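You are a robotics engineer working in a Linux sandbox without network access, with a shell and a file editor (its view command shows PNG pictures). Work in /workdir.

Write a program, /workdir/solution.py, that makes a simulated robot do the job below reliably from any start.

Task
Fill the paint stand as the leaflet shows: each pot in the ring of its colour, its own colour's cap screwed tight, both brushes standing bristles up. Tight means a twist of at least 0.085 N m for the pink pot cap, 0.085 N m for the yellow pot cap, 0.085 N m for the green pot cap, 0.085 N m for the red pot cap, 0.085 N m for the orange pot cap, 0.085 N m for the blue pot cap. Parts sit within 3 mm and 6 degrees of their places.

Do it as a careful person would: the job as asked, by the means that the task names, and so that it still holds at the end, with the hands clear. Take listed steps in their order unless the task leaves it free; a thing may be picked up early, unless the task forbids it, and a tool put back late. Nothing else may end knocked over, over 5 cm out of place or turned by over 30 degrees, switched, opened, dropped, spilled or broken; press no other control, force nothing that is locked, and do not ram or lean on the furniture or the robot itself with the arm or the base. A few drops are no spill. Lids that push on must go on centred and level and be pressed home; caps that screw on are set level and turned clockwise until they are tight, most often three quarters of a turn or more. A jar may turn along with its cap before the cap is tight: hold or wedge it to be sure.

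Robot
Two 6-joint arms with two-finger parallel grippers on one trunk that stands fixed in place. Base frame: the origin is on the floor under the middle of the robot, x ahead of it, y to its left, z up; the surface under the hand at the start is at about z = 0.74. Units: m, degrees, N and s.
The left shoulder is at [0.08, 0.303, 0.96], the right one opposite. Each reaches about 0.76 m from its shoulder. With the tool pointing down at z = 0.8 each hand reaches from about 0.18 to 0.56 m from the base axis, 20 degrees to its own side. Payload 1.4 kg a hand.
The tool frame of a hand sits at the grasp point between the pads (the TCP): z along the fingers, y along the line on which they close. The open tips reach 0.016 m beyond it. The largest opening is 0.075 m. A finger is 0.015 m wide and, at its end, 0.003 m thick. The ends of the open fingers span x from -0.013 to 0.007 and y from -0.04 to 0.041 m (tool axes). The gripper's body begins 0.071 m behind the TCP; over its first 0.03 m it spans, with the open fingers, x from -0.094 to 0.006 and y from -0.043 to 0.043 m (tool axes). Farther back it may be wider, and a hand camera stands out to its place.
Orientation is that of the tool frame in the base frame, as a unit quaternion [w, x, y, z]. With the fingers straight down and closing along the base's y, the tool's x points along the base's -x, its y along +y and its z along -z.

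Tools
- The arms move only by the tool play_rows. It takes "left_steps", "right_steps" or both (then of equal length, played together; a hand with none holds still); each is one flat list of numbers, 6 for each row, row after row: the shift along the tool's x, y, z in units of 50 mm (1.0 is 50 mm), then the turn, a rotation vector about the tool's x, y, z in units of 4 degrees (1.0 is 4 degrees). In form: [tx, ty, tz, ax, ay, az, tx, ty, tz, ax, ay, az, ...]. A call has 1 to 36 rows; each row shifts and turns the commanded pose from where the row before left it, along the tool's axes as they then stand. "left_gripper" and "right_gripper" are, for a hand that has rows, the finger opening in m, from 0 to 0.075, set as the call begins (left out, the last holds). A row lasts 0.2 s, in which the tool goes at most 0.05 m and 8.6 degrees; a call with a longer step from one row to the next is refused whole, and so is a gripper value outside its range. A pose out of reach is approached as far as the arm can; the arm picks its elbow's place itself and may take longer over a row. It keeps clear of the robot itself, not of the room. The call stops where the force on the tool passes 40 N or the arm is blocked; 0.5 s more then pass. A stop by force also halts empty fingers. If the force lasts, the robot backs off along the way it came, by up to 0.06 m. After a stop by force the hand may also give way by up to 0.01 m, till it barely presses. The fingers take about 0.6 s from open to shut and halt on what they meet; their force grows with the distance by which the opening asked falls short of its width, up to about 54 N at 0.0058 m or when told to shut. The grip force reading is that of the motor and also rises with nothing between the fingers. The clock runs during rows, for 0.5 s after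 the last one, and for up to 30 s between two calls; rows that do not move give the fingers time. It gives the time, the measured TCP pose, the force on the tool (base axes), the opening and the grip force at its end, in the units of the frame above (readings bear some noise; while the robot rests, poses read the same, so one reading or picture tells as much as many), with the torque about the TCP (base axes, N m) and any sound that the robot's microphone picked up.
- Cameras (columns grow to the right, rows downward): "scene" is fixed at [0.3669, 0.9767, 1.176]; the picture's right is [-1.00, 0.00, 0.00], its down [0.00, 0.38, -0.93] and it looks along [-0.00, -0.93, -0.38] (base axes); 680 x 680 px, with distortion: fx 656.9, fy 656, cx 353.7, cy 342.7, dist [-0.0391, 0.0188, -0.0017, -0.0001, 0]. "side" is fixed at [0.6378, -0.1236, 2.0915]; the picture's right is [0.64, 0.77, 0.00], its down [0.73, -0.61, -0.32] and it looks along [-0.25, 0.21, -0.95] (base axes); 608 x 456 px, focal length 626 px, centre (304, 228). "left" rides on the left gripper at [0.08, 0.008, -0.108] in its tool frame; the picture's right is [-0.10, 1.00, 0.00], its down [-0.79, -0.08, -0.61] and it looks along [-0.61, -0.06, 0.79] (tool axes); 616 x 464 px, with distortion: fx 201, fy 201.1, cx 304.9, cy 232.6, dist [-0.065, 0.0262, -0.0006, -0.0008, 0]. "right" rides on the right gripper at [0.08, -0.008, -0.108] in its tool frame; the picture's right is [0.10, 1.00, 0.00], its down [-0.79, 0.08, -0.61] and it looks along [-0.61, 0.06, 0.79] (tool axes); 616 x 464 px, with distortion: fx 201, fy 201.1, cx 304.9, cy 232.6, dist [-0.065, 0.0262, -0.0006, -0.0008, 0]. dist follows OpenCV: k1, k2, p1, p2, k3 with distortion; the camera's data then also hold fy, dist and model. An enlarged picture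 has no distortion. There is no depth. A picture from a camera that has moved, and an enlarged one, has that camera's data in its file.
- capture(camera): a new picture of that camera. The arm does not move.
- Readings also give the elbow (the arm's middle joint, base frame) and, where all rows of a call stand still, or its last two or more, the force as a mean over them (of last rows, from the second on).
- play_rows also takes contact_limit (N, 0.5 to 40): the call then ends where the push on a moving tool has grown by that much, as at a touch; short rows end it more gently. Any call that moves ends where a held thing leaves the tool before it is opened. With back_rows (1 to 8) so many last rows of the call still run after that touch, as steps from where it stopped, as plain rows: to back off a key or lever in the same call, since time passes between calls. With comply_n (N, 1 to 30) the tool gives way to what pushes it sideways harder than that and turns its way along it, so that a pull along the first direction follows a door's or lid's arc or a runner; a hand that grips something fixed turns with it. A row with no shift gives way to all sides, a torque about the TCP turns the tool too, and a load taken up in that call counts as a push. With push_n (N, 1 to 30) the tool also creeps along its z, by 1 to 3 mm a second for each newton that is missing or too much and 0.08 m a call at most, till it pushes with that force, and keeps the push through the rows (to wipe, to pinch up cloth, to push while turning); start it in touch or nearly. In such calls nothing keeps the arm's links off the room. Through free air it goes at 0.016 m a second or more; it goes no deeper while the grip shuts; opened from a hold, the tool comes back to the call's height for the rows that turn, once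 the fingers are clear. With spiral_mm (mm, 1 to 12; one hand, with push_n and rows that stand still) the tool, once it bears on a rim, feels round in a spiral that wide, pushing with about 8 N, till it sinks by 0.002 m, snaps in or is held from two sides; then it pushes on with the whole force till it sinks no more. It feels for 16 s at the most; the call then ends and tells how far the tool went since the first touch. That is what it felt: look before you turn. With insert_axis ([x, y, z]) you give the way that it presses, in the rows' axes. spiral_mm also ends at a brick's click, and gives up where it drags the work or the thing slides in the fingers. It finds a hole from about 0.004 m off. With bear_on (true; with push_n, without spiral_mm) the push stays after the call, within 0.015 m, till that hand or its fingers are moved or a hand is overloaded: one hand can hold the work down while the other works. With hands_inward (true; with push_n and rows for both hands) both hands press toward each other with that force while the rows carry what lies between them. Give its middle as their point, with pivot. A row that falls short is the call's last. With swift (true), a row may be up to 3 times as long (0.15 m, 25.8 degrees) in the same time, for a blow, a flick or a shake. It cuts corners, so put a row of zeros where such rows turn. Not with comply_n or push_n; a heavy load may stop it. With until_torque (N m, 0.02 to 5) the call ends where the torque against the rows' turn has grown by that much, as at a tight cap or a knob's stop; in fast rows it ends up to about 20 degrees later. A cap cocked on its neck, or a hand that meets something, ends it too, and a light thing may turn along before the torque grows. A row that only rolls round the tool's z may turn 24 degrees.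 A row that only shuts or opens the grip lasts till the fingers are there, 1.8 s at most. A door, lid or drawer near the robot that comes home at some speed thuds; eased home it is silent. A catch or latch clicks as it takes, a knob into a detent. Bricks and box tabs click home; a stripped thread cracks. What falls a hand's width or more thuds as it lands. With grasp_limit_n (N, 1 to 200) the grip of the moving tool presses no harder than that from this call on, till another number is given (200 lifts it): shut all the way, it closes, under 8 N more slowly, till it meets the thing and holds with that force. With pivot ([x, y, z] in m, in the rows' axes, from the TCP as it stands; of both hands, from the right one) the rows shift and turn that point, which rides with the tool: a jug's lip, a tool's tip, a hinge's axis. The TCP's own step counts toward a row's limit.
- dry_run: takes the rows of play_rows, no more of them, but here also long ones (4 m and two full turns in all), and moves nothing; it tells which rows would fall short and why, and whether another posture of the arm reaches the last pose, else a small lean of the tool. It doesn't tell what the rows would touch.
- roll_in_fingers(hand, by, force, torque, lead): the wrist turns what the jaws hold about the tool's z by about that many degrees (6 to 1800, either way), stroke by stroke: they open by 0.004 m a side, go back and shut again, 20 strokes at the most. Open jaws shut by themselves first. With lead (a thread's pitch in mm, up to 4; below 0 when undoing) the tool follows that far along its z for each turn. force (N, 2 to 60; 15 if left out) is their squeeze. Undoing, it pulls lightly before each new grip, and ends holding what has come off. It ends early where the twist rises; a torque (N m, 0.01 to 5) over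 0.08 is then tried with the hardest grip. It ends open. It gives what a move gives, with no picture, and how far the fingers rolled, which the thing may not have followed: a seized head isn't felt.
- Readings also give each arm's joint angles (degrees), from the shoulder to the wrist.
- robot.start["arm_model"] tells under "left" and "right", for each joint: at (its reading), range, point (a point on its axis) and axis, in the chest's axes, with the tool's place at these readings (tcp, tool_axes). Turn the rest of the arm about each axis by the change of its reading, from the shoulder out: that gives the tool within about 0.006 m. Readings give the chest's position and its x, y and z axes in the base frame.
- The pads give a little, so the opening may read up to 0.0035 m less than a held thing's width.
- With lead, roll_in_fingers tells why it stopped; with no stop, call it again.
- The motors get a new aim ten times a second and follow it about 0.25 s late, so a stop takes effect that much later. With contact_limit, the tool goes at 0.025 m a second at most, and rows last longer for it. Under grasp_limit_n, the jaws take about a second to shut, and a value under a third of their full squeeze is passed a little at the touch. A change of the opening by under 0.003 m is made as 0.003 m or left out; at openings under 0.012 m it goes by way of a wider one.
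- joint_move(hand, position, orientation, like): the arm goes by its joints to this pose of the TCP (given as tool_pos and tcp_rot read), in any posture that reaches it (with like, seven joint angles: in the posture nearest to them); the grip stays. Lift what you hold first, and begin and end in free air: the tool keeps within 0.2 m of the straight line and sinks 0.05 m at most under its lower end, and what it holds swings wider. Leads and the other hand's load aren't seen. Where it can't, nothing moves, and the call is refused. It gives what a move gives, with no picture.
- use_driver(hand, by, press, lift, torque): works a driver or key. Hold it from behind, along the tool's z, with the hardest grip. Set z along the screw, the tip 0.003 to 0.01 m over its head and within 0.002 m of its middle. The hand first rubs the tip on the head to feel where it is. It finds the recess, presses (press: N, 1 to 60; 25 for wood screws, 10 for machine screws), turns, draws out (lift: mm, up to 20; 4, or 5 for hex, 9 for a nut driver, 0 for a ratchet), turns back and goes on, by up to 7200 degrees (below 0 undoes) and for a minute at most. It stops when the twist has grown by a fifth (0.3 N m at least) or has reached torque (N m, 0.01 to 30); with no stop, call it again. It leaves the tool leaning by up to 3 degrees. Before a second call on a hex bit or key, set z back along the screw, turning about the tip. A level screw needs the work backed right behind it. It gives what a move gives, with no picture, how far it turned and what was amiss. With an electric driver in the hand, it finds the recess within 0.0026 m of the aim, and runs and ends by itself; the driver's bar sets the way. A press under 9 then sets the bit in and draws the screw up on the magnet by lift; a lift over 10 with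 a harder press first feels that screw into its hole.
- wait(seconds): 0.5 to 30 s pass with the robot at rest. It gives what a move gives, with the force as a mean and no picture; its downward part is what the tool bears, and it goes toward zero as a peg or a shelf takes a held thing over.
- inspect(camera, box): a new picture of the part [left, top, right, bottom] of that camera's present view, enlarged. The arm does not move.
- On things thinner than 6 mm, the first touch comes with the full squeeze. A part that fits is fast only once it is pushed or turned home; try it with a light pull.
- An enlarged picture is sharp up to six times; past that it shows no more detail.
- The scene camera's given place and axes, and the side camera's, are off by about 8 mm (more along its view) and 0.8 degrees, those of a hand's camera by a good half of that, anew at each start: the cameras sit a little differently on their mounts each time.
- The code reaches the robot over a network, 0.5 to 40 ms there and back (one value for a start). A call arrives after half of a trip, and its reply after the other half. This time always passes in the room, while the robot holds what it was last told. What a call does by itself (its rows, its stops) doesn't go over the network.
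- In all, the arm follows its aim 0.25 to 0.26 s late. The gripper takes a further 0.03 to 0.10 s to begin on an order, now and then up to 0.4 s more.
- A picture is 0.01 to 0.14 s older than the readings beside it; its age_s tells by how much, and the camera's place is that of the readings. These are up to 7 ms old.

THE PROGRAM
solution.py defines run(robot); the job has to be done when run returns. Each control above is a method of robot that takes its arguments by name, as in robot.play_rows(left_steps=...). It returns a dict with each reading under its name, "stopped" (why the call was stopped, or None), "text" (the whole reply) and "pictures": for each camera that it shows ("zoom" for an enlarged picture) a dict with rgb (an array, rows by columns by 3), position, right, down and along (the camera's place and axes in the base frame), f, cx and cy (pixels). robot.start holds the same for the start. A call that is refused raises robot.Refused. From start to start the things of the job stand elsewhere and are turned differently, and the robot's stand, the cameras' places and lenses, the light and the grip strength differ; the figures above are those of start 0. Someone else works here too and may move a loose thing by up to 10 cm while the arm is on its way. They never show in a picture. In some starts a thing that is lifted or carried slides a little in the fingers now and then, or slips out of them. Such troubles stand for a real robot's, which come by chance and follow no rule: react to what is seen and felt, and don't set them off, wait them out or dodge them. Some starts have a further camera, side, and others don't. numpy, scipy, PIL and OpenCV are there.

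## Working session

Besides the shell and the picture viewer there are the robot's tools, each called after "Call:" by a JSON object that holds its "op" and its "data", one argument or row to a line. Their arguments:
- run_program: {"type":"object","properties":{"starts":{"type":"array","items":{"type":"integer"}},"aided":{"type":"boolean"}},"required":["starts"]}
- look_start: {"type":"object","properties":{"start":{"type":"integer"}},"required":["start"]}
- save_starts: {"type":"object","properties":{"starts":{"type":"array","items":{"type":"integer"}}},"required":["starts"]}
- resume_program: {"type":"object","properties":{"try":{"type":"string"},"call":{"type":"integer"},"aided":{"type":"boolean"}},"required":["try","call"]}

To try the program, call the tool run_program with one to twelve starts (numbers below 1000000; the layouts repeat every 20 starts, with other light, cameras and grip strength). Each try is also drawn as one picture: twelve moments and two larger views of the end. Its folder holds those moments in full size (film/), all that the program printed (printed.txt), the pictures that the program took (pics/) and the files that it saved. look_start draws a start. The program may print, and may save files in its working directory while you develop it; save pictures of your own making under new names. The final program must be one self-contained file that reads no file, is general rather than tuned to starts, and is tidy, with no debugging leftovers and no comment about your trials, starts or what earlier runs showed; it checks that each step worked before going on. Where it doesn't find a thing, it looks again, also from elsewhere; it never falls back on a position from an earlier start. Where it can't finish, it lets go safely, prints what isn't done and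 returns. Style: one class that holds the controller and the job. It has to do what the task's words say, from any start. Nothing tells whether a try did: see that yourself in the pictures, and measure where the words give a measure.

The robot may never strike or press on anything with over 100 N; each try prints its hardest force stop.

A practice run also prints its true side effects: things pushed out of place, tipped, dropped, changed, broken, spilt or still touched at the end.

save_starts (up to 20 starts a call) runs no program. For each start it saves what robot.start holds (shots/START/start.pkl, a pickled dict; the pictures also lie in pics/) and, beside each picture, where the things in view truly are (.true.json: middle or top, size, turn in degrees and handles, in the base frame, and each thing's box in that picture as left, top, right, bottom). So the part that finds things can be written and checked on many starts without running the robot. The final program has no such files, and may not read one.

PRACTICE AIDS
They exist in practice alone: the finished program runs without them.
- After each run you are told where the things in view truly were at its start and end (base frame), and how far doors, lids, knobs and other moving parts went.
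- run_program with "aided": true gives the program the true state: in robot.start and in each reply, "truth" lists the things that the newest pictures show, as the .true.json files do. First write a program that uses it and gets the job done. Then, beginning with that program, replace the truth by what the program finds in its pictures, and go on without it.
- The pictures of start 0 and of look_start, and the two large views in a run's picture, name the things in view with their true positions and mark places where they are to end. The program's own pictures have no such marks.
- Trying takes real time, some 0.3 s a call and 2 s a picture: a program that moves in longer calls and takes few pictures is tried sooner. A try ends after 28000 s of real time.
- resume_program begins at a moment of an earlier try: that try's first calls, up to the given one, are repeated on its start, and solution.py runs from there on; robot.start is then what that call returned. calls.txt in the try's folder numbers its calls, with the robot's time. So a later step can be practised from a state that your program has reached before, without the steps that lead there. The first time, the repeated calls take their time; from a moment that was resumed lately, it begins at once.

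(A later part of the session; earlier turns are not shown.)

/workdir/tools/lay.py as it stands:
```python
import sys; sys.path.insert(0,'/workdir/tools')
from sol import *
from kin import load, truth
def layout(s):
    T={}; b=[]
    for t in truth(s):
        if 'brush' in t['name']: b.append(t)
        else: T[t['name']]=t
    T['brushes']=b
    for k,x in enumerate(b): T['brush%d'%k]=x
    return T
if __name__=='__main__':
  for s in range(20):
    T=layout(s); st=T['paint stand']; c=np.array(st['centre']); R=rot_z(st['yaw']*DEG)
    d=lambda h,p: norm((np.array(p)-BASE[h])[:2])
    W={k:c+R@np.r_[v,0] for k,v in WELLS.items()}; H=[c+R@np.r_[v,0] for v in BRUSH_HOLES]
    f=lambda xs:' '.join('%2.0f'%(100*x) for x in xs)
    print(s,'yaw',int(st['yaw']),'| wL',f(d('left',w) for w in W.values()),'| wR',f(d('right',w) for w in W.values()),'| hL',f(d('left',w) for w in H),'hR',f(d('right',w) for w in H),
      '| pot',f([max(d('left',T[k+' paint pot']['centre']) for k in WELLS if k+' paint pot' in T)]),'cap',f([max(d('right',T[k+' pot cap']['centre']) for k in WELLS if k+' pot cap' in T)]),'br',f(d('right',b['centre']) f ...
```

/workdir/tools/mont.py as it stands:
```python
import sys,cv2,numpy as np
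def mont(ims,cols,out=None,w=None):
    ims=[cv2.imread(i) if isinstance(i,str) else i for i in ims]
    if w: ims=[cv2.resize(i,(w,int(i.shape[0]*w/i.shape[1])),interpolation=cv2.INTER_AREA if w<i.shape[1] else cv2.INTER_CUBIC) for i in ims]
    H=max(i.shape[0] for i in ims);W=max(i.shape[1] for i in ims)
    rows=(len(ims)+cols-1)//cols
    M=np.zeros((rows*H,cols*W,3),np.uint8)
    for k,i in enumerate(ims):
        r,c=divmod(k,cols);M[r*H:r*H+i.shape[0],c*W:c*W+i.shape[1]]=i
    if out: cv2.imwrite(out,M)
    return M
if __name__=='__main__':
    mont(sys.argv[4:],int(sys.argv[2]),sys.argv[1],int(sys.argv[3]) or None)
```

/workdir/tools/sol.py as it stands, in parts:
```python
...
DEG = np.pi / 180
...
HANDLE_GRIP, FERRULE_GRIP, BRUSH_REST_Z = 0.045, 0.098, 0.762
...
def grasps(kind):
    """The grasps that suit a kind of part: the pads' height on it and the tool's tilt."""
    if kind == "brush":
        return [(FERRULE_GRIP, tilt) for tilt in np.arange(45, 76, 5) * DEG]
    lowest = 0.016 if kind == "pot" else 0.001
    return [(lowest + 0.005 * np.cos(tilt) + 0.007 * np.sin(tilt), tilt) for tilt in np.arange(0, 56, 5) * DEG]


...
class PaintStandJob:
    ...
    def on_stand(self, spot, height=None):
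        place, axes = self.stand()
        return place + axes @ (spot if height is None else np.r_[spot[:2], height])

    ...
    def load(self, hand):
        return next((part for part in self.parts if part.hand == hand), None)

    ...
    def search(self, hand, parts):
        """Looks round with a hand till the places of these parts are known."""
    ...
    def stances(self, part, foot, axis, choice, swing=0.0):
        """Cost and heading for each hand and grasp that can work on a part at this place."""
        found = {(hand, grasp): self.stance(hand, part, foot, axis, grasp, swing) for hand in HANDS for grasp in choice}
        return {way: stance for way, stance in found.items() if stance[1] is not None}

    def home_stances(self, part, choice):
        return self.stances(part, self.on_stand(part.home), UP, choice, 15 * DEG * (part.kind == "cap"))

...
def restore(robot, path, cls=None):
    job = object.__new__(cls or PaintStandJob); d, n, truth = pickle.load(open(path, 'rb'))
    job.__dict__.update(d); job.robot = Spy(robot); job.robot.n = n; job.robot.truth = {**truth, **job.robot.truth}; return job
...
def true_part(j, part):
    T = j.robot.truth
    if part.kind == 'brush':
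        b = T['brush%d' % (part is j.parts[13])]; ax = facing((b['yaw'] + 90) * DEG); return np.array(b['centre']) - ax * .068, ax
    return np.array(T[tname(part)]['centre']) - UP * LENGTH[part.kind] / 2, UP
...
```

```bash
cd /workdir && cat src/50_plan.py
```

```text
    # ------------------------------------------------------------ finding

    def lookouts(self, hand):
        """Takes a hand from one place with a wide view to the next, and gives its heading at each."""
        for radius, turn, tilt in LOOKOUTS:
            heading = -np.sign(BASE[hand][1]) * turn * DEG
            self.travel(hand, BASE[hand] + radius * facing(heading) - 0.02 * UP, tool(heading, tilt * DEG))
            yield heading

    def find_stand(self):
        """Looks round till the stand's rings are seen, and then at them with each free hand from several sides."""
        free = [hand for hand in HANDS if not self.load(hand)]
        state, doubt = self.state, block_diag(self.doubt[:36, :36], np.diag(STAND_DOUBT ** 2))
        for hand in HANDS:
            if not self.parked[hand]:
                self.park(hand)
        for hand in free:
            for _ in self.lookouts(hand):
                score, place = spot_stand(self.look(hand))
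                print("STAND", hand, score, place)  #DBG
                if score > 1.2:
                    self.state, self.doubt = np.r_[state[:36], place], doubt
                    self.stand_found = self.sight(hand, rough=True)
                    if self.stand_found and all(map(self.study_stand, sorted(free, key=lambda each: each != hand))):
                        return
                    self.state, self.stand_found = state, False
        raise Setback("the stand is not found")

    def study_stand(self, hand):
        seen, toward = 0, bearing(hand, self.stand()[0])
        for turn, tilt, height in ((0, 15, 0.13), (45, 25, 0.1), (-45, 25, 0.1), (0, 38, 0.1), (20, 5, 0.12)):
            R = tool(toward + turn * DEG, tilt * DEG)
            for back in np.arange(0.03, 0.3, 0.01):
                p = self.on_stand((0, 0), height) - back * facing(toward)
                if self.joints_for(hand, p, R, 24 * DEG) is not None:
                    self.travel(hand, p, R)
                    seen += self.sight(hand, rough=True)
                    break
        return seen >= 2

    def notice(self, hand, centre, half):
        """Notes the loose parts that an enlarged picture of a place shows, and gives them."""
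        view, noticed = self.look(hand, centre + half * circle(8)), []
        loose = [part for part in self.parts if not part.hand and part.spot is None]
        over_stand = (np.abs(self.in_stand_frame(centre)[:2]) < STAND_HALF + half).all()
        for kind, floor in product(("pot", "cap"), (TRAY_Z, STAND_Z)[:1 + over_stand]):
            parts = [part for part in loose if part.kind == kind]
            found = spot_upright(view, kind, [part.colour for part in parts], floor, centre, half)
            for part in parts:
                score, foot = found[part.colour]
                on_top = (np.abs(self.in_stand_frame(foot)[:2]) < STAND_HALF).all()
                if score > 0.6 and on_top == (floor == STAND_Z) and fit_part(view, kind, part.colour, foot, UP, ROUGHLY * MM, 2 * DEG):
                    part.foot, part.axis = foot, UP
                    noticed.append(part)
        brushes = [part for part in loose if part.kind == "brush"]
        found = spot_brushes(view, BRUSH_REST_Z, centre, half + 0.05)
        ways = [[0.03 if part.foot is None else norm(part.foot - foot) for part in brushes] for foot, _ in found]
        for row, column in zip(*linear_sum_assignment(np.reshape(ways, (len(found), len(brushes))))):
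            brushes[column].foot, brushes[column].axis = found[row]
            noticed.append(brushes[column])
        print("NOTICE", self.robot.n, hand, [part.name for part in noticed])  #DBG
        return noticed

    def search(self, hand, parts):
        """Looks round with a hand till the places of these parts are known."""
        for heading in self.lookouts(hand):
            ahead = np.r_[self.pose(hand)[0][:2], TRAY_Z] + 0.02 * facing(heading)
            for aside in (0, 0.14, -0.14):
                self.notice(hand, ahead + aside * facing(heading + np.pi / 2), 0.12)
                if all(part.foot is not None for part in parts):
                    return True
        return False

    # ------------------------------------------------------------ planning

    def stance(self, hand, part, foot, axis, grasp, swing=0.0):
        """The cheapest way to stand at a part with this grasp (height, tilt): cost and heading.

        swing is how far the hand has to turn to either side there."""
        toward = bearing(hand, foot)
        headings = toward + np.arange(-80, 81, 10) * DEG if axis[2] > 0.7 else [np.arctan2(axis[1], axis[0])]
        best, (liked, tilt) = (np.inf, None), self.approach + [toward, 0]
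        for heading in sorted(headings, key=lambda h: abs(h - liked)):
            cost = abs(grasp[1] - tilt) / (12 * DEG) + abs(wrap(heading - liked)) / (40 * DEG)
            if cost > best[0]:
                break
            elbow, gap = np.inf, np.inf
            for turn, lift in ((0, 0), (0, 0.03), (0, 0.06)) + (((swing, 0), (-swing, 0)) if swing else ()):
                room = self.room(hand, part, *grasp_pose(foot + lift * UP, axis, *grasp, heading + turn))
                elbow, gap = np.minimum((elbow, gap), room)
                if gap <= 0:
                    break
            else:
                cost += max(58 * DEG - elbow, 0) / (8 * DEG) + max(0.014 - gap, 0) / (3 * MM)
                best = min(best, (cost, heading))
        return best

    def room(self, hand, part, p, R):
        """The elbow's bend and the open hand's clearance in a pose at a part; zeros if it is out of reach."""
        q = self.joints_for(hand, p, R, 8 * DEG)
        if q is None or q[2] < LEAST_ELBOW or (p + R @ self.mount[hand][0])[0] < BEAM_X + 0.01:
            return 0.0, 0.0
        return q[2], self.clearance(hand, p, R, OPENING[part.kind], part)

    def stances(self, part, foot, axis, choice, swing=0.0):
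        """Cost and heading for each hand and grasp that can work on a part at this place."""
        found = {(hand, grasp): self.stance(hand, part, foot, axis, grasp, swing) for hand in HANDS for grasp in choice}
        return {way: stance for way, stance in found.items() if stance[1] is not None}

    def home_stances(self, part, choice):
        return self.stances(part, self.on_stand(part.home), UP, choice, 15 * DEG * (part.kind == "cap"))

    def best_stance(self, part, choice, swing=0.0):
        """The best hand, grasp and heading to work on a part in its place."""
        ways = self.stances(part, self.on_stand(part.spot), UP, choice, swing)
        if not ways:
            raise Setback(f"no hand reaches the {part.name}")
        (hand, grasp), (_, heading) = min(ways.items(), key=lambda way: way[1])
        return hand, grasp, heading

    def route(self, part):
        """The cheapest hand, grasp and heading to take a part with, and the stages on its way home:
        a corner of the stand to set a pot or cap down on, or the grasps that a brush is passed on to."""
        puts = self.home_stances(part, grasps(part.kind))
        takes = self.stances(part, part.foot, part.axis, grasps(part.kind))
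        routes = [(takes[way][0] + puts[way][0], way, takes[way][1], []) for way in takes if way in puts]
        if part.kind == "brush":
            choice = [(height, tilt * DEG) for height in (HANDLE_GRIP, FERRULE_GRIP) for tilt in range(80, 116, 5)]
            for (hand, grasp), (cost, heading) in self.stances(part, part.foot, part.axis, choice).items():
                between = [] if grasp[0] == HANDLE_GRIP else [(HANDLE_GRIP, 90 * DEG)]
                routes += [(cost + puts[way][0] + 3 + 3 * len(between), (hand, grasp), heading, between + [way[1]])
                           for way in puts if (way[0] == hand) == bool(between)]
        elif not any(route[0] < 5 for route in routes) and part.foot[2] < STAND_Z - 0.012:
            for corner in FREE_CORNERS:
                stops = self.stances(part, self.on_stand(corner, 0), UP, grasps(part.kind))
                onward = min([stops[way][0] + puts[way][0] for way in stops if way in puts], default=np.inf)
                routes += [(max(takes[way][0] + stops[way][0], onward) + 3, way, takes[way][1], [corner])
                           for way in takes if way in stops and onward < np.inf]
        if not routes:
            raise Setback(f"no hand can bring the {part.name} to its place")
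        cost, (hand, grasp), heading, onward = min(routes, key=lambda route: route[0])
        print("ROUTE", part.name, round(cost, 1), hand, round(grasp[0], 3), round(grasp[1] / DEG), round(heading / DEG), onward)  #DBG
        return hand, grasp, heading, onward

    def heading_at(self, part, foot, swing=0.0):
        """The best heading to bring a held part to this place with."""
        heading = self.stance(part.hand, part, foot, UP, self.held_grasp(part), swing)[1]
        if heading is None:
            raise Setback(f"the {part.hand} hand cannot bring the {part.name} to {np.round(foot, 3)}")
        return heading
```

```bash
cd /workdir && cat src/60_job.py
```

```text
    # ------------------------------------------------------------ taking and putting

    def take(self, part):
        """Goes over a part, looks again and, if it is still there, takes it."""
        expected, (hand, grasp, heading, part.onward) = part.foot, self.route(part)
        p, R = grasp_pose(part.foot, part.axis, *grasp, heading)
        self.travel(hand, p + 0.075 * UP, R)
        self.grip(hand, OPENING[part.kind])
        middle = part.foot + 0.05 * part.axis * [1, 1, 0]
        if not any(seen is part for half in (0.075, 0.14) for seen in self.notice(hand, middle, half)):
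            if self.measure(hand, part, part.foot, part.axis, ROUGHLY) is None:
                part.foot = None
                raise Setback(f"the {part.name} is not where it was")
        if norm(part.foot - expected) < 0.015:
            self.close_in(part, hand, grasp, heading, UP, (0.04 if part.kind == "pot" else 0.028, 0))
            part.origin = part.origin or (part.foot, part.axis)
            self.clasp(part, hand)
            self.shift(hand, 0.045 * UP)
            if not self.measure_held(part):
                raise Setback(f"the {part.name} is not seen well in the fingers")

    def close_in(self, part, hand, grasp, heading, way, distances):
        """Brings the open fingers round a part in steps, measuring its place before each."""
        for distance in distances:
            found = self.measure(hand, part, part.foot, part.axis, ROUGHLY)
            if found is None:
                raise Setback(f"the {part.name} is not seen well")
            part.foot = found[0]
            if part.kind == "brush":
                part.axis = found[1]
                heading = heading if part.hand else np.arctan2(part.axis[1], part.axis[0])
            p, R = grasp_pose(part.foot, part.axis, *grasp, heading)
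            self.move(hand, [(p + distance * way, R, NO_FORCE)])
        print("AT", self.robot.n, np.round((self.pose(hand)[0] - p) @ R / MM, 1))  #DBG

    def clasp(self, part, hand):
        """Shuts the fingers on a part and checks its width."""
        width = self.grip(hand, 0, GRIP_FORCE)
        print("CLASP", self.robot.n, part.name, width)  #DBG
        if not -3.5 * MM < width - 2 * RADIUS[part.kind] < 1.5 * MM:
            self.grip(hand, OPENING[part.kind])
            raise Setback(f"the fingers did not shut on the {part.name}")
        p, R = self.pose(hand)
        part.hand, part.held_foot, part.held_axis = hand, (part.foot - p) @ R, part.axis @ R
        part.held_foot[1] = part.held_axis[1] = 0

    def let_go(self, part):
        """Opens the fingers and raises them; gives the hand."""
        hand = part.hand
        (part.foot, part.axis), part.hand = self.held_pose(hand), None
        if part.axis[2] > 0.9:
            part.axis = UP
        self.grip(hand, OPENING[part.kind])
        self.shift(hand, 0.045 * UP)
        return hand

    def set_down(self, part, corner):
        """Stands a pot or cap on a free corner of the stand, to be taken anew."""
        heading = self.heading_at(part, self.on_stand(corner, 0))
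        self.travel(part.hand, *self.carry_pose(part, self.on_stand(corner, 0.035), UP, heading))
        self.check_stand(part.hand)
        self.measure_held(part)
        self.carry(part, [self.on_stand(corner, -0.004)], heading)
        self.let_go(part)

    def insert(self, part):
        """Puts a pot into its well or a brush into its hole, and checks that it stands there."""
        hand, heading = part.hand, self.heading_at(part, self.on_stand(part.home))
        self.travel(hand, *self.carry_pose(part, self.on_stand(part.home, 0.04), UP, heading))
        self.check_stand(hand, part.home)
        self.measure_held(part)
        for attempt in range(6):
            self.carry(part, [self.on_stand(part.home, 0.012)], heading)
            self.sight(hand, part.home)
            if not attempt:
                self.measure_held(part)
            self.carry(part, [self.on_stand(part.home, 0.003), self.on_stand(part.home, -0.012)], heading, speed=0.02)
            print("INSERT", self.robot.n, np.round((self.held_pose(hand)[0] - self.on_stand(part.home)) / MM, 1))  #DBG
            if self.held_pose(hand)[0][2] < STAND_Z - 0.006:
                break
            self.sight(hand, part.home)
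            self.measure_held(part, STAND_Z)
        else:
            raise Setback(f"the {part.name} does not go in")
        seated = self.carry_pose(part, self.on_stand(part.home), UP, heading)
        self.move(hand, [(*seated, force * -UP) for force in (0, 3, 3, 1)])
        print("SEATED", self.robot.n, np.round((self.held_pose(hand)[0] - self.on_stand(part.home)) / MM, 1))  #DBG
        part.spot = part.home
        self.confirm(part, self.let_go(part))

    def examine(self, part, hand):
        """Looks at a part that was put in its place, and gives how far it stands above its seat."""
        self.check_stand(hand, part.home)
        found = self.measure(hand, part, self.on_stand(part.spot), UP, (1.2, 1.2, 5))
        if found is None:
            part.misses += 1
            if part.misses % 3 == 0:
                part.spot = part.foot = None
            raise Setback(f"the {part.name} is not seen in its place")
        offset = self.in_stand_frame(found[0]) - part.home
        print("EXAMINE", self.robot.n, part.name, np.round(offset / MM, 1), round(np.arccos(found[1][2]) / DEG, 1))  #DBG
        if norm(offset[:2]) > 4 * MM or offset[2] > 6.5 * MM or found[1][2] < np.cos(6 * DEG):
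            part.spot, part.foot = None, found[0]
            raise Setback(f"the {part.name} does not stand in its place")
        part.spot = np.r_[part.home[:2] + offset[:2], part.spot[2]]
        return offset[2]

    def confirm(self, part, hand=None):
        """Checks that a part is home, with a hand that is over it or else from a new side."""
        if hand is None:
            hand, grasp, heading = self.best_stance(part, grasps(part.kind))
            self.travel(hand, *grasp_pose(self.on_stand(part.home) + 0.045 * UP, UP, *grasp, heading))
        if self.examine(part, hand) > 2 * MM and part.kind == "cap":
            part.tight = False
            raise Setback(f"the {part.name} is not screwed down")
        part.done = True

    # ------------------------------------------------------------ caps

    def start_cap(self, cap):
        """Hooks a cap's low edge over the neck, then slides and levels it till it sinks onto the thread."""
        hand, heading = cap.hand, self.heading_at(cap, self.on_stand(cap.home), 15 * DEG)
        pot = next(part for part in self.parts if part.colour == cap.colour)
        low = -facing(heading)
        leaning, first = rot(np.cross(UP, low) * HOOK_TILT) @ UP, heading + 15 * DEG
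        self.travel(hand, *self.carry_pose(cap, self.on_stand(pot.spot, RIM + 0.035), leaning, first))
        for _ in range(6):
            self.check_stand(hand)
            found = self.measure(hand, pot, pot.foot, UP, (1.5, 1.5, 0.2), DEG)
            if found is not None:
                pot.spot = np.r_[self.in_stand_frame(found[0])[:2], pot.home[2]]
            self.measure_held(cap)
            self.carry(cap, [self.on_stand(pot.spot, RIM + 0.012) + HOOK_OFFSET * low], first, leaning)
            self.sight(hand)
            rim = self.on_stand(pot.spot, RIM)
            self.carry(cap, [rim + HOOK_OFFSET * low + lift * UP for lift in (0.003, -0.005)], first, leaning, 0.02)
            self.sight(hand)
            rim = self.on_stand(pot.spot, RIM)
            self.measure_held(cap, rim[2])
            offset = self.held_pose(hand)[0] - rim
            print("TOUCH", self.robot.n, np.round(offset @ rot_z(heading) / MM, 1), self.rel(cap, heading), round(self.held_grasp(cap)[1] / DEG))  #DBG
            stops = [(offset, leaning, 0, 0), (0 * low, leaning, 15, 1.5), (-0.003 * UP, UP, 25, 0.5), (-0.006 * UP, UP, 30, 0)]
            self.move(hand, [(*self.carry_pose(cap, rim + way, axis, first - turn * DEG), -4 * UP - push * low)
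                             for way, axis, turn, push in stops], 0.01)
            print("READ", np.round((self.held_pose(hand)[0] - rim) @ rot_z(heading) / MM, 1))  #DBG
            self.sight(hand)
            print("HOOK", self.robot.n, np.round((self.held_pose(hand)[0] - rim) @ rot_z(heading) / MM, 1), self.rel(cap, heading))  #DBG
            if self.held_pose(hand)[0][2] < rim[2] - 3.5 * MM:
                self.move(hand, [(*self.pose(hand), -UP)])
                cap.spot = np.r_[pot.spot[:2], THREAD_START]
                return self.let_go(cap)
            self.carry(cap, [rim + 0.004 * UP], heading)
            self.carry(cap, [rim + 0.035 * UP], first, leaning)
        raise Setback(f"the {cap.name} does not sink onto its neck")

    def turn_range(self, hand, cap, grasp, heading):
        """The headings between which the hand can turn a cap, from the leftmost to the rightmost."""
        ends = []
        for side in (1, -1):
            end = heading + side * 25 * DEG
            for turn in heading + side * np.arange(30, 51, 5) * DEG:
                if self.room(hand, cap, *grasp_pose(cap.foot, UP, *grasp, turn))[1] < 0.005:
                    break
                end = turn
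            ends.append(end)
        return ends

    def stroke(self, hand, stops):
        """Grips a cap and turns it while it wedges the pot in its well. Gives the twist at the end."""
        if abs(self.grip(hand, 0) - 2 * RADIUS["cap"] + MM) > 2 * MM:
            self.grip(hand, OPENING["cap"])
            raise Setback("the fingers did not shut on the cap")
        force = -PRESS_FORCE * UP + WEDGE_FORCE * facing(bearing(hand, stops[0][0]))
        arrived = self.move(hand, [(p, R, force) for p, R in stops])
        twist = self.now[hand + "_torque"][2]
        print("STROKE", self.robot.n, self.now[hand + "_width"], self.now[hand + "_contact_force"], self.now[hand + "_torque"], end=" ")  #DBG
        if arrived:
            self.move(hand, [(*stops[-1], -UP)])
        self.grip(hand, OPENING["cap"])
        if not arrived:
            raise Setback("the hand was stopped while it turned the cap")
        return twist

    def screw(self, cap):
        """Turns a cap down in strokes, till two in a row end with the twist of a tight cap."""
        hand, grasp, heading = self.best_stance(cap, [(0.006, tilt) for _, tilt in grasps("cap")], 25 * DEG)
        first, last = self.turn_range(hand, cap, grasp, heading)
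        self.travel(hand, *grasp_pose(self.on_stand(cap.spot, 0.05), UP, *grasp, heading))
        self.grip(hand, OPENING["cap"])
        self.examine(cap, hand)
        print("ON", self.robot.n, hand, round(grasp[1] / DEG), round((first - last) / DEG), self.dbg(hand, cap))  #DBG

        def arc(start, end):
            turns = np.linspace(start, end, int(abs(end - start) / (6 * DEG)) + 2)
            return [grasp_pose(self.on_stand(cap.spot), UP, *grasp, turn) for turn in turns]

        self.move(hand, [(*stop, NO_FORCE) for stop in arc(heading, first)])
        self.sight(hand)
        twists = []
        while not cap.tight and len(twists) * (first - last) < 900 * DEG:
            self.move(hand, [(*stop, NO_FORCE) for stop in (arc(last, first) if twists else arc(first, first))])
            twists.append(self.stroke(hand, arc(first, last)))
            print(self.dbg(hand, cap))  #DBG
            cap.spot[2] = max(cap.spot[2] - (first - last) / (2 * np.pi) * 2.5 * MM, SEAT["cap"])
            cap.tight = len(twists) * (first - last) > 590 * DEG
        self.move(hand, [(*stop, NO_FORCE) for stop in arc(last, heading)])
        self.shift(hand, 0.035 * UP)
        self.confirm(cap, hand)

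    # ------------------------------------------------------------ brushes

    def meeting(self, brush, grasp):
        """Where a brush is best passed on to this grasp: its foot and axis, and each hand's heading."""
        ways = ((brush.hand, self.held_grasp(brush)), (other(brush.hand), grasp))

        def unpack(v):
            return np.array([0.36, 0, 0.96]) + 0.15 * v[:3], unit(np.r_[v[3:5], 1]), v[5:] - np.sign([BASE[hand][1] for hand, _ in ways]) * 1.4

        def cost(v):
            foot, axis, headings = unpack(v)
            margins, balls = [(foot[2] - 0.9) * 10 + 0.4, (foot[0] - 0.3) * 10 + 0.4], []
            for (hand, way), heading in zip(ways, headings):
                p, R = grasp_pose(foot, axis, *way, heading)
                balls.append(hand_balls(p, R, OPENING["brush"]))
                for q in (inverse(hand, p - back * R[:, 2], R, -np.pi) for back in (0, 0.07)):
                    margins += [-2] if q is None else [*(q - JOINT_RANGE[:, 0]), *(JOINT_RANGE[:, 1] - q), q[2] - 0.6]
            a, b = balls[0][:, None], balls[1]
            margins.append((norm(a[..., :3] - b[:, :3]) - a[..., 3] - b[:, 3]).min() * 20)
            return np.exp(-8 * np.array(margins)).sum() + 0.01 * v @ v

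        best = minimize(cost, np.zeros(7), method="Powell", options={"xtol": 0.02, "ftol": 0.01})
        print("MEET", best.fun, unpack(best.x))  #DBG
        return unpack(best.x)

    def hand_over(self, brush, grasp):
        """Passes a brush to the other hand in the air."""
        giver, taker = brush.hand, other(brush.hand)
        foot, axis, headings = self.meeting(brush, grasp)
        self.travel(giver, *self.carry_pose(brush, foot, axis, headings[0]))
        self.measure_held(brush)
        brush.foot, brush.axis = self.held_pose(giver)
        p, R = grasp_pose(brush.foot, brush.axis, *grasp, headings[1])
        self.grip(taker, OPENING["brush"])
        self.travel(taker, p - 0.07 * R[:, 2], R)
        self.close_in(brush, taker, grasp, headings[1], -R[:, 2], (0.03, 0))
        self.clasp(brush, taker)
        brush.onward.pop(0)
        self.grip(giver, OPENING["brush"])
        self.shift(giver, -0.07 * self.pose(giver)[1][:, 2])
        self.park(giver)
        self.measure_held(brush)

    # ------------------------------------------------------------ the job

    def advance(self, part):
        """Takes the next step with a part."""
        if not self.stand_found:
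            self.find_stand()
        elif part.spot is not None:
            (self.confirm if part.tight else self.screw)(part)
        elif part.foot is None:
            if not any(self.search(hand, [part]) for hand in self.finders(part)):
                raise Setback(f"the {part.name} is not found")
        elif not part.hand:
            self.take(part)
        elif part.onward:
            (self.hand_over if part.kind == "brush" else self.set_down)(part, part.onward[0])
        else:
            (self.start_cap if part.kind == "cap" else self.insert)(part)

    def complete(self, part):
        """Works on a part till it is in its place, with another approach after each setback."""
        setbacks = 0
        for _ in range(30):
            self.approach = APPROACHES[setbacks % len(APPROACHES)]
            try:
                self.advance(part)
            except (Setback, self.robot.Refused) as trouble:
                print(f"Setback: {trouble}")
                self.on_setback(trouble)  #DBG
                setbacks += 1
            if part.done or setbacks > 10:
                break
        return part.done

    def finders(self, part):
        return HANDS if part.kind == "pot" else HANDS[::-1]

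    def prepare(self):
        """Learns where the cameras, the stand and the parts are."""
        for hand in HANDS:
            self.park(hand)
        for hand in HANDS:
            if not self.find_fingertips(hand):
                any(self.find_fingertips(hand) for _ in self.lookouts(hand))
        self.find_stand()
        for hand in HANDS:
            self.search(hand, [part for part in self.parts if self.finders(part)[0] == hand])
```

```bash
cd /workdir && cat tools/dev.py exp/e8.py tools/build.sh tools/res.sh tools/log.sh; cat exp/r.py
```

```text
# ---- dev harness
import pickle, os, time, sys
np.set_printoptions(precision=4, suppress=True, linewidth=170)
class Spy:
    def __init__(s, robot):
        s.r = robot; s.start = robot.start; s.Refused = robot.Refused; s.n = 0; s.truth = {}; s.log = []
        s.note(robot.start)
    def note(s, r):
        for t in r.get('truth') or []:
            n = t['name']
            if 'brush' in n: n = 'brush%d' % sum(1 for u in r['truth'][:r['truth'].index(t)] if 'brush' in u['name'])
            s.truth[n] = t
    def __getattr__(s, k):
        def f(**a):
            r = getattr(s.r, k)(**a)
            if k != 'dry_run': s.n += 1
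            s.note(r); s.log.append((s.n, k, a, {x: y for x, y in r.items() if x != 'pictures'}))
            if r.get('stopped'): print('STOP', s.n, k, r['stopped'])
            if k == 'play_rows':
                extra = [l for l in r['text'].split('\n') if l.split(':')[0] not in r or 'sound' in l or 'heard' in l]
                if extra: print('NOTE', s.n, extra)
            return r
        return f
def keep(job, name):
    os.makedirs('/workdir/ck', exist_ok=True)
    d = {k: v for k, v in job.__dict__.items() if k not in ('robot',) and not callable(v)}
    pickle.dump((d, job.robot.n, job.robot.truth), open(f'ck_{name}.pkl', 'wb')); print('CHECKPOINT', name, job.robot.n)
def restore(robot, path, cls=None):
    job = object.__new__(cls or PaintStandJob); d, n, truth = pickle.load(open(path, 'rb'))
    job.__dict__.update(d); job.robot = Spy(robot); job.robot.n = n; job.robot.truth = {**truth, **job.robot.truth}; return job
def record(job):
    look = job.look; os.makedirs('views', exist_ok=True)
    def f(hand, *a, **k):
        v = look(hand, *a, **k); d = dict(v.__dict__); d['rgb'] = d['rgb'].astype('u1')
        fr = sys._getframe(1)
        pickle.dump(dict(view=d, hand=hand, pose=job.pose(hand), stand=job.stand(), width=job.now[hand + '_width'], by=fr.f_code.co_name, args=(lambda L: (L['part'].kind, L['part'].colour, L['foot'], L['axis'], np.array(L['slack']) * MM, L['lean'], 0. if L['part'].spot is None else -L['part'].spot[2]))(fr.f_locals) if fr.f_code.co_name == 'measure' else None, tag=getattr(job, 'tag', None), truth=dict(job.robot.truth)), open('views/%04d.pkl' % job.robot.n, 'wb'))
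        v.n = job.robot.n
        return v
    job.look = f
def show(job, hand, *names):
    r = job.now; p, R = job.pose(hand)
    print(job.robot.n, 'p', p, 'F', r.get(hand + '_mean force', r[hand + '_contact_force']), 'T', r[hand + '_torque'], 'w', r[hand + '_width'], r[hand + '_finger_force'], *[(job.robot.truth[n]['centre'], job.robot.truth[n]['yaw'], job.robot.truth[n]['tilt']) for n in names])
def quiet():
    import builtins
    f = open('log.txt', 'w', buffering=1); real = builtins.print
    def p(*a, **k): real(*a, file=f, **{x: y for x, y in k.items() if x != 'file'})
    builtins.print = p
    return real
def tname(part): return part.colour + (' paint pot' if part.kind == 'pot' else ' pot cap')
def true_part(j, part):
    T = j.robot.truth
    if part.kind == 'brush':
        b = T['brush%d' % (part is j.parts[13])]; ax = facing((b['yaw'] + 90) * DEG); return np.array(b['centre']) - ax * .068, ax
    return np.array(T[tname(part)]['centre']) - UP * LENGTH[part.kind] / 2, UP
def _dbg(j, hand, cap):
    T = j.robot.truth
    if not T: return ''
    j.robot.capture(camera=hand); c, p = T[cap.colour + ' pot cap'], T[cap.colour + ' paint pot']
    return 'rel %d pot %d' % ((c['yaw'] - p['yaw'] + 180) % 360 - 180, p['yaw']), c['centre'], c['tilt'], p['tilt']
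PaintStandJob.dbg = _dbg
def tell(j, part):
    T = j.robot.truth
    if not T: return
    st = T['paint stand']; f, ax = true_part(j, part); t = T[tname(part)] if part.kind != 'brush' else None
    print('TRUE', part.name, np.round(((f - st['centre']) @ rot_z(st['yaw'] * DEG) - [0, 0, .017] - part.home) / MM, 1) if t else [(b['centre'], b['tilt']) for b in (T['brush0'], T.get('brush1', T['brush0']))], t and t['tilt'], 'seen', None if part.spot is None else np.round((part.spot - part.home) / MM, 1))
def _setback(j, e):
    j.troubles = getattr(j, 'troubles', []) + [(j.robot.n, str(e))]
    if len(j.troubles) > getattr(j, 'patience', 6): raise KeyboardInterrupt
PaintStandJob.on_setback = _setback
def rest_of_job(j, say, upto=14):
    try:
        for k, part in enumerate(j.parts[:upto]):
            if part.done: continue
            keep(j, str(k)); j.tag = part.name; print('=====', part.name)
            if not j.complete(part): break
            tell(j, part)
        for h in HANDS: j.park(h)
    except KeyboardInterrupt: pass
    say('DONE', sum(p.done for p in j.parts), getattr(j, 'troubles', ''))
def _rel(j, cap, heading):
    T = j.robot.truth
    if not T: return ''
    j.robot.capture(camera=cap.hand); c, p = T[cap.colour + ' pot cap'], T[cap.colour + ' paint pot']
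    return 'true', np.round((np.array(c['centre']) - p['centre'] - [0, 0, .024]) @ rot_z(heading) / MM, 1), c['tilt']
PaintStandJob.rel = _rel
def run(robot):
    say = quiet(); j = PaintStandJob(Spy(robot)); record(j)
    j.prepare(); rest_of_job(j, say)
#!/bin/sh
# build.sh [exp.py]: dev build; without argument the final build
cd /workdir
if [ -n "$1" ]; then cat src/[0-8]*.py tools/dev.py "$1" > solution.py
else cat src/[0-9]*.py | grep -v '#DBG' > solution.py; fi
cat src/[0-8]*.py tools/dev.py > tools/sol.py
python3 -m py_compile solution.py
#!/bin/sh
# res.sh RUN K [UPTO] [PATIENCE]: build a resume from checkpoint K and tell its call number
cd /workdir; (cat exp/r.py; echo "CK='/workdir/runs/$1/ck_$2.pkl'; UPTO=${3:-14}; PATIENCE=${4:-3}") > /tmp/r.py; tools/build.sh /tmp/r.py; grep "CHECKPOINT $2 " runs/$1/log.txt
#!/bin/sh
# log.sh RUN FROM_PATTERN [N]: condensed log
sed -n "/$2/,\$p" /workdir/runs/$1/log.txt | sed "s/array//g; s/np.float64//g; s/[(),']//g; s/  */ /g; s/\[ /[/g; s/ \]/]/g; s/MEASURE/M/; s/purple //g" | sed 's/\(LEARN.*\) \[[^[]*$/\1/' | cut -c1-170 | head -${3:-60}
def run(robot):
    say = quiet(); j = restore(robot, CK); record(j); j.troubles = []; j.patience = PATIENCE
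    rest_of_job(j, say, UPTO)
```

```bash
cd /workdir && cat tools/offplan.py; grep -n "=====\|Setback\|CHECKPOINT" runs/041_start17/log.txt | tail -20; tail -30 runs/041_start17/log.txt | cut -c1-200
```

```text
from data import *
from lay import layout
import builtins
real=print
def job(s):
    st=pickle.load(open(f'/workdir/shots/{s}/start.pkl','rb'))
    j=PaintStandJob(SimpleNamespace(start=st,n=0,truth={})); T=layout(s)
    return j,T
if __name__=='__main__':
  import sol
  for s in map(int,sys.argv[1:]):
    j,T=job(s); c=T['paint stand']; j.state[36:]=[*c['centre'][:2],c['yaw']*DEG]; j.stand_found=True
    j.robot.truth=T
    for h in (0,18): j.state[h+1:h+4]=np.array([1.5,0,1.5])*DEG*0
    for p in j.parts: p.foot,p.axis=true_part(j,p)
    out=[]; sol.print=lambda *a,**k: None
    for p in j.parts:
        try:
            hand,grasp,hd,on=j.route(p); t=f'{hand[0]}{round(grasp[1]/DEG)}'+'*'*len(on)
            p.spot=p.home.copy(); p.foot=j.on_stand(p.spot); p.axis=UP
            if p.kind=='cap':
                h,g,hd=j.best_stance(p,[(0.006,t) for _,t in grasps('cap')],25*DEG); a,b=j.turn_range(h,p,g,hd); t+=f'/{h[0]}{round(g[1]/DEG)}:{round((a-b)/DEG)}'
            p.done=True
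        except RuntimeError as e: t='FAIL'
        out.append(t)
    real(s,np.round(c['centre'][:2],2),*out,flush=True)
135:===== red pot
153:CHECKPOINT 6 209
154:===== green cap
197:CHECKPOINT 7 296
198:===== yellow cap
240:CHECKPOINT 8 387
241:===== pink cap
274:CHECKPOINT 9 460
275:===== blue cap
308:CHECKPOINT 10 535
309:===== orange cap
342:CHECKPOINT 11 608
343:===== red cap
376:CHECKPOINT 12 681
377:===== purple brush
378:Setback: no hand can bring the purple brush to its place
379:Setback: no hand can bring the purple brush to its place
380:Setback: no hand can bring the purple brush to its place
381:Setback: no hand can bring the purple brush to its place
382:Setback: no hand can bring the purple brush to its place
MEASURE 622 red cap (3, 3, 3) (array([ 0.3,  0. , -0.2]), np.float64(0.3))
SIGHT 624 LEARN left 0 [-0.01 -0.04 -0.06] [-0.2  0.2 -0.1] 0.5 [  0.5317   0.1177 268.9492]
SIGHT 626 LEARN left 0 [-0.02 -0.07  0.04] [-0.4  0.1 -0.3] 0.7 [  0.5317   0.1178 268.963 ]
MEASURE 627 red cap (3, 3, 0.05) (array([-1.8,  0.1, -0. ]), np.float64(0.8))
TOUCH 627 [-3.9 -0.3 -0. ] ('true', array([-3.2,  0.2,  0. ]), 5) 20
READ [ 0.3  0.8 -6.1]
SIGHT 630 LEARN left 0 [-0.1   0.02  0.07] [-0.4  1.2 -0.2] 2.8 [  0.5318   0.1179 268.966 ]
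HOOK 630 [ 0.7  0.7 -5.4] ('true', array([ 1. ,  0.3, -6. ]), 2)
SIGHT 637 LEARN left 0 [-0.03  0.07 -0.09] [ 1.1  0.3 -0.3] 2.8 [  0.5318   0.1177 268.946 ]
MEASURE 638 red cap (1.2, 1.2, 5) (array([ 0.7,  0.7, -0.3]), np.float64(0.3))
EXAMINE 638 red cap [-0.4  0.5  2.7] 0.3
ON 638 left 15 100 ('rel -79 pot -54', [0.502, 0.177, 0.797], 0, 0)
SIGHT 641 LEARN left 0 [ 0.08  0.11 -0.05] [0.3 0.2 0.1] 1.2 [  0.5318   0.1176 268.9186]
STROKE 644 0.031 [-8.3, 2.0, 23.2] [-0.06, 0.23, 0.03] ('rel -179 pot -54', [0.502, 0.177, 0.796], 0, 0)
STROKE 650 0.031 [-10.9, 1.4, 24.5] [-0.01, 0.17, 0.03] ('rel 82 pot -55', [0.502, 0.177, 0.795], 0, 0)
STROKE 656 0.0308 [-10.3, 2.3, 25.3] [-0.07, 0.18, 0.04] ('rel -17 pot -55', [0.502, 0.177, 0.794], 0, 0)
STROKE 662 0.0306 [-11.2, 2.5, 24.1] [-0.05, 0.19, 0.19] ('rel -38 pot -132', [0.502, 0.177, 0.794], 0, 0)
STROKE 668 0.0306 [-10.1, 2.2, 24.1] [-0.03, 0.11, 0.16] ('rel -38 pot 128', [0.502, 0.177, 0.794], 0, 0)
STROKE 674 0.0308 [-11.0, 1.4, 23.7] [-0.01, 0.13, 0.16] ('rel -37 pot 28', [0.502, 0.177, 0.794], 0, 0)
SIGHT 680 LEARN left 0 [ 0.05  0.11 -0.07] [ 0.8 -0.5 -0.1] 1.6 [  0.5318   0.1175 268.8953]
MEASURE 681 red cap (1.2, 1.2, 5) (array([ 0.4, -0.3, -0.2]), np.float64(0.4))
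EXAMINE 681 red cap [-0.2  0.9 -0.2] 0.4
TRUE red cap [ 0.2 -0.2  0. ] 0 seen [-0.2  0.9  0. ]
CHECKPOINT 12 681
===== purple brush
Setback: no hand can bring the purple brush to its place
Setback: no hand can bring the purple brush to its place
Setback: no hand can bring the purple brush to its place
Setback: no hand can bring the purple brush to its place
Setback: no hand can bring the purple brush to its place
```

```bash
cd /workdir && for s in 8 10 17; do echo == $s; grep -E "^(ON|STROKE)" runs/041_start$s/log.txt | python3 -c "
import sys,re
for l in sys.stdin:
    if l.startswith('ON'):
        m=re.match(r'ON (\d+) (\w+) (\d+) (\d+) .*rel (-?\d+)',l); print(); print(m.group(1),m.group(2)[0],m.group(3),m.group(4),'rel',m.group(5),end=' | ')
    else:
        m=re.search(r'\] \[([^\]]*)\] .*rel (-?\d+) pot (-?\d+)',l)
        if m: print('%d:%d(%d)'%(round(float(m.group(1).split(',')[2])*100),int(m.group(2)),int(m.group(3))),end=' ')
print()
"; done
```

```text
== 8

212 l 15 100 rel 56 | 2:-42(-163) 4:-142(-163) 7:119(-164) 20:101(113) 15:101(13) 16:101(-87) 
287 l 15 100 rel -162 | 2:98(85) 2:-3(86) 9:-100(85) 14:-119(3) 19:-119(-97) 19:-119(160) 
362 l 15 100 rel -49 | 3:-149(-117) 4:112(-120) 10:11(-120) 17:-9(160) 20:-8(60) 20:-9(-39) 
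437 l 15 100 rel 42 | 6:-57(-90) 2:-157(-89) 9:105(-90) 20:89(-174) 13:89(86) 15:88(-14) 
512 l 15 100 rel 1 | 6:-99(-111) 7:159(-111) 7:60(-114) 17:42(163) 13:42(63) 16:41(-37) 
585 l 15 100 rel -36 | 5:-135(-65) 8:125(-65) 7:27(-67) 17:9(-146) 14:9(117) 17:9(17) 
== 10

327 r 40 85 rel 60 | 4:-28(-152) 
343 r 40 80 rel -21 | 6:-99(-160) 8:-177(-162) 16:107(-166) 23:102(117) 17:103(38) 14:102(-43) 19:102(-122) 17:102(159) 
428 r 25 100 rel 177 | 7:78(160) 10:-20(158) 11:-119(156) 16:-141(78) 18:-141(-20) 14:-141(-116) 
529 r 15 100 rel -5 | 7:-105(-85) 9:156(-86) 8:58(-87) 24:39(-166) 20:40(93) 16:40(-7) 
602 r 40 90 rel 99 | 7:15(-170) 7:-75(-172) 8:-161(-175) 19:143(151) 16:143(63) 16:143(-26) 15:143(-115) 
688 r 25 100 rel 114 | 7:15(-171) 7:-83(-174) 8:179(-176) 17:154(109) 17:154(9) 17:154(-91) 
775 r 15 100 rel -68 | 8:-166(-80) 6:94(-81) 11:-3(-83) 20:-24(-161) 17:-25(99) 18:-25(-1) 
== 17

253 l 30 100 rel -147 | 5:116(35) 3:17(34) 6:-81(32) 12:-107(-42) 13:-107(-142) 17:-107(119) 
344 l 25 100 rel -138 | 4:124(153) 7:25(152) 5:-73(151) 12:-96(76) 12:-97(-23) 13:-96(-123) 
417 l 20 100 rel -31 | 3:-129(-79) 2:132(-80) 9:34(-81) 25:13(-156) 17:14(104) 23:13(4) 
492 l 15 100 rel 68 | 6:-30(-140) 10:-129(-141) 9:132(-142) 15:116(137) 14:116(37) 15:117(-63) 
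565 l 15 100 rel 61 | 2:-36(-148) 6:-135(-149) 4:126(-149) 20:104(134) 17:104(34) 13:103(-65) 
638 l 15 100 rel -79 | 3:-179(-54) 3:82(-55) 4:-17(-55) 19:-38(-132) 16:-38(128) 16:-37(28) 
```

```bash
cd /workdir && cat tools/data.py | head -40; cat > tools/t19.py <<'E'
from data import *
import sol
st=pickle.load(open('/workdir/shots/17/start.pkl','rb'))
j=restore(SimpleNamespace(start=st,Refused=Exception),'/workdir/runs/041_start17/ck_12.pkl')
for b in j.parts[12:]:
    print(b.foot,b.axis,true_part(j,b), j.on_stand(b.home))
    print('puts',{(h,round(g[1]/DEG)):round(c[0],1) for (h,g),c in j.home_stances(b,grasps('brush')).items()})
    print('takes',{(h,round(g[1]/DEG)):round(c[0],1) for (h,g),c in j.stances(b,b.foot,b.axis,grasps('brush')).items()})
    choice = [(height, tilt * DEG) for height in (HANDLE_GRIP, FERRULE_GRIP) for tilt in range(80, 116, 5)]
    print('t2',{(h,g[0],round(g[1]/DEG)):round(c[0],1) for (h,g),c in j.stances(b,b.foot,b.axis,choice).items()})
print(j.state[:18], j.state[18:36])
E
cd tools && python3 t19.py
```

```text
import sys,glob; sys.path.insert(0,'/workdir/tools')
from sol import *
from mont import mont
def views(run):
    out=[]
    for f in sorted(glob.glob(f'/workdir/runs/{run}/views/*.pkl')):
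        d=pickle.load(open(f,'rb')); d['n']=int(f[-8:-4]); d['run']=run; d['v']=SimpleNamespace(**d['view']); d['v'].rgb=d['v'].rgb.astype('f4'); out.append(d)
    return out
def one(run,n):
    d=pickle.load(open(f'/workdir/runs/{run}/views/{n:04d}.pkl','rb')); d['n']=n; d['run']=run; d['v']=SimpleNamespace(**d['view']); d['v'].rgb=d['v'].rgb.astype('f4'); return d
RUNS=['029_start1','030_start8','030_start9','030_start13','030_start16','030_start22']
def bgr(v): return np.clip(v.rgb,0,255).astype('u1')[...,::-1].copy()
def tfoot(d,kind,colour):
    return np.array(d['truth'][colour+(' paint pot' if kind=='pot' else ' pot cap')]['centre'])-UP*LENGTH[kind]/2
def load_run(r):
    V=views(r)
    if V[0]['view'].get('cast') is None:
        W={h:wood_chroma([d for d in V if d['hand']==h and d['tag']=='survey'][0]['v'])-WOOD for h in HANDS}
        for d in V: d['v'].cast=W[d['hand']]
    return V
def overlay(v,crop=True):
    im=(255*(bgr(v)/255)**.7).astype('u1')
    if hasattr(v,'dbgs'):
        rows,uv,n,off,sh,good,seen,m=max(v.dbgs,key=lambda d:d[5].sum())
        for u,nn,o,g in zip(uv,n,off,good):
            if np.isnan(o): cv2.circle(im,tuple(int(round(x)) for x in u),2,(255,0,0),-1)
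            else: cv2.circle(im,tuple(int(round(x)) for x in u+o*nn),2,(0,255,0) if g else (0,0,255),-1)
        if crop:
            c=(uv.min(0)+uv.max(0))/2; h=np.ptp(uv,axis=0).max()/2+20
            im=cv2.warpAffine(im,np.array([[150/h,0,150-c[0]*150/h],[0,150/h,150-c[1]*150/h]]),(300,300))
    return im
[ 0.5058 -0.2476  0.762 ] [-1.     0.001  0.   ] (array([ 0.4171, -0.1984,  0.762 ]), array([ 0.9986, -0.0523,  0.    ])) [ 0.5635 -0.0051  0.747 ]
puts {('left', 45): np.float64(2.5), ('left', 50): np.float64(2.9), ('left', 55): np.float64(3.3), ('left', 60): np.float64(3.7), ('left', 65): np.float64(4.2), ('left', 70): np.float64(4.6), ('left', 75): np.float64(5.2), ('right', 45): np.float64(2.5), ('right', 50): np.float64(2.9), ('right', 55): np.float64(3.3), ('right', 60): np.float64(3.7), ('right', 65): np.float64(4.2), ('right', 70): np.float64(4.6), ('right', 75): np.float64(5.0)}
takes {}
t2 {}
[ 0.4215 -0.1992  0.762 ] [ 0.999 -0.045 -0.   ] (array([ 0.4151, -0.2444,  0.762 ]), array([ 0.9986, -0.0523,  0.    ])) [0.5682 0.2389 0.747 ]
puts {('left', 45): np.float64(2.5), ('left', 50): np.float64(2.9), ('left', 55): np.float64(3.3), ('left', 60): np.float64(3.7), ('left', 65): np.float64(4.2), ('left', 70): np.float64(4.6), ('left', 75): np.float64(5.0), ('right', 70): np.float64(11.3), ('right', 75): np.float64(9.6)}
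takes {}
t2 {('right', 0.045, 85): np.float64(6.3), ('right', 0.045, 90): np.float64(6.7), ('right', 0.045, 95): np.float64(7.1), ('right', 0.045, 100): np.float64(7.5), ('right', 0.045, 105): np.float64(8.0), ('right', 0.045, 110): np.float64(8.4), ('right', 0.045, 115): np.float64(8.8), ('right', 0.098, 90): np.float64(9.1), ('right', 0.098, 95): np.float64(7.5), ('right', 0.098, 100): np.float64(7.5), ('right', 0.098, 105): np.float64(8.0), ('right', 0.098, 110): np.float64(8.4), ('right', 0.098, 115): np.float64(8.8)}
[ 0.0206 -0.0006  0.0025  0.0177 -0.0187 -0.0069  0.      0.0007  0.0039  0.0056  0.0065  0.     -0.0001  0.0003  0.0018  0.0069  0.002   0.0107] [ 0.0089 -0.002   0.0039 -0.0085 -0.0047 -0.006   0.      0.0006  0.0047  0.001  -0.0001  0.     -0.0003  0.      0.0016  0.0019  0.0034  0.0064]
```

```bash
cd /workdir && grep -n "NOTICE.*brush" runs/041_start17/log.txt | cut -c1-200; cat tools/vw.py
```

```text
23:NOTICE 57 right ['purple brush', 'purple brush']
24:NOTICE 58 right ['green cap', 'yellow cap', 'pink cap', 'blue cap', 'orange cap', 'red cap', 'purple brush', 'purple brush']
311:NOTICE 538 left ['orange cap', 'purple brush', 'purple brush']
import sys,pickle,glob,cv2
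sys.path.insert(0,'/workdir/tools')
from mont import mont
# vw.py RUN cols width n n n...
run=sys.argv[1];ims=[]
for n in sys.argv[4:]:
    d=pickle.load(open(f'/workdir/runs/{run}/views/{int(n):04d}.pkl','rb'));im=d['view']['rgb'][...,::-1].copy()
    cv2.putText(im,n,(5,30),0,1,(255,255,255),2);ims.append(im)
mont(ims,int(sys.argv[2]),'/workdir/v/a.png',int(sys.argv[3]) or None)
```

```bash
cd /workdir && python3 tools/vw.py 041_start17 3 420 57 58 538
```

```text
(no output)
```

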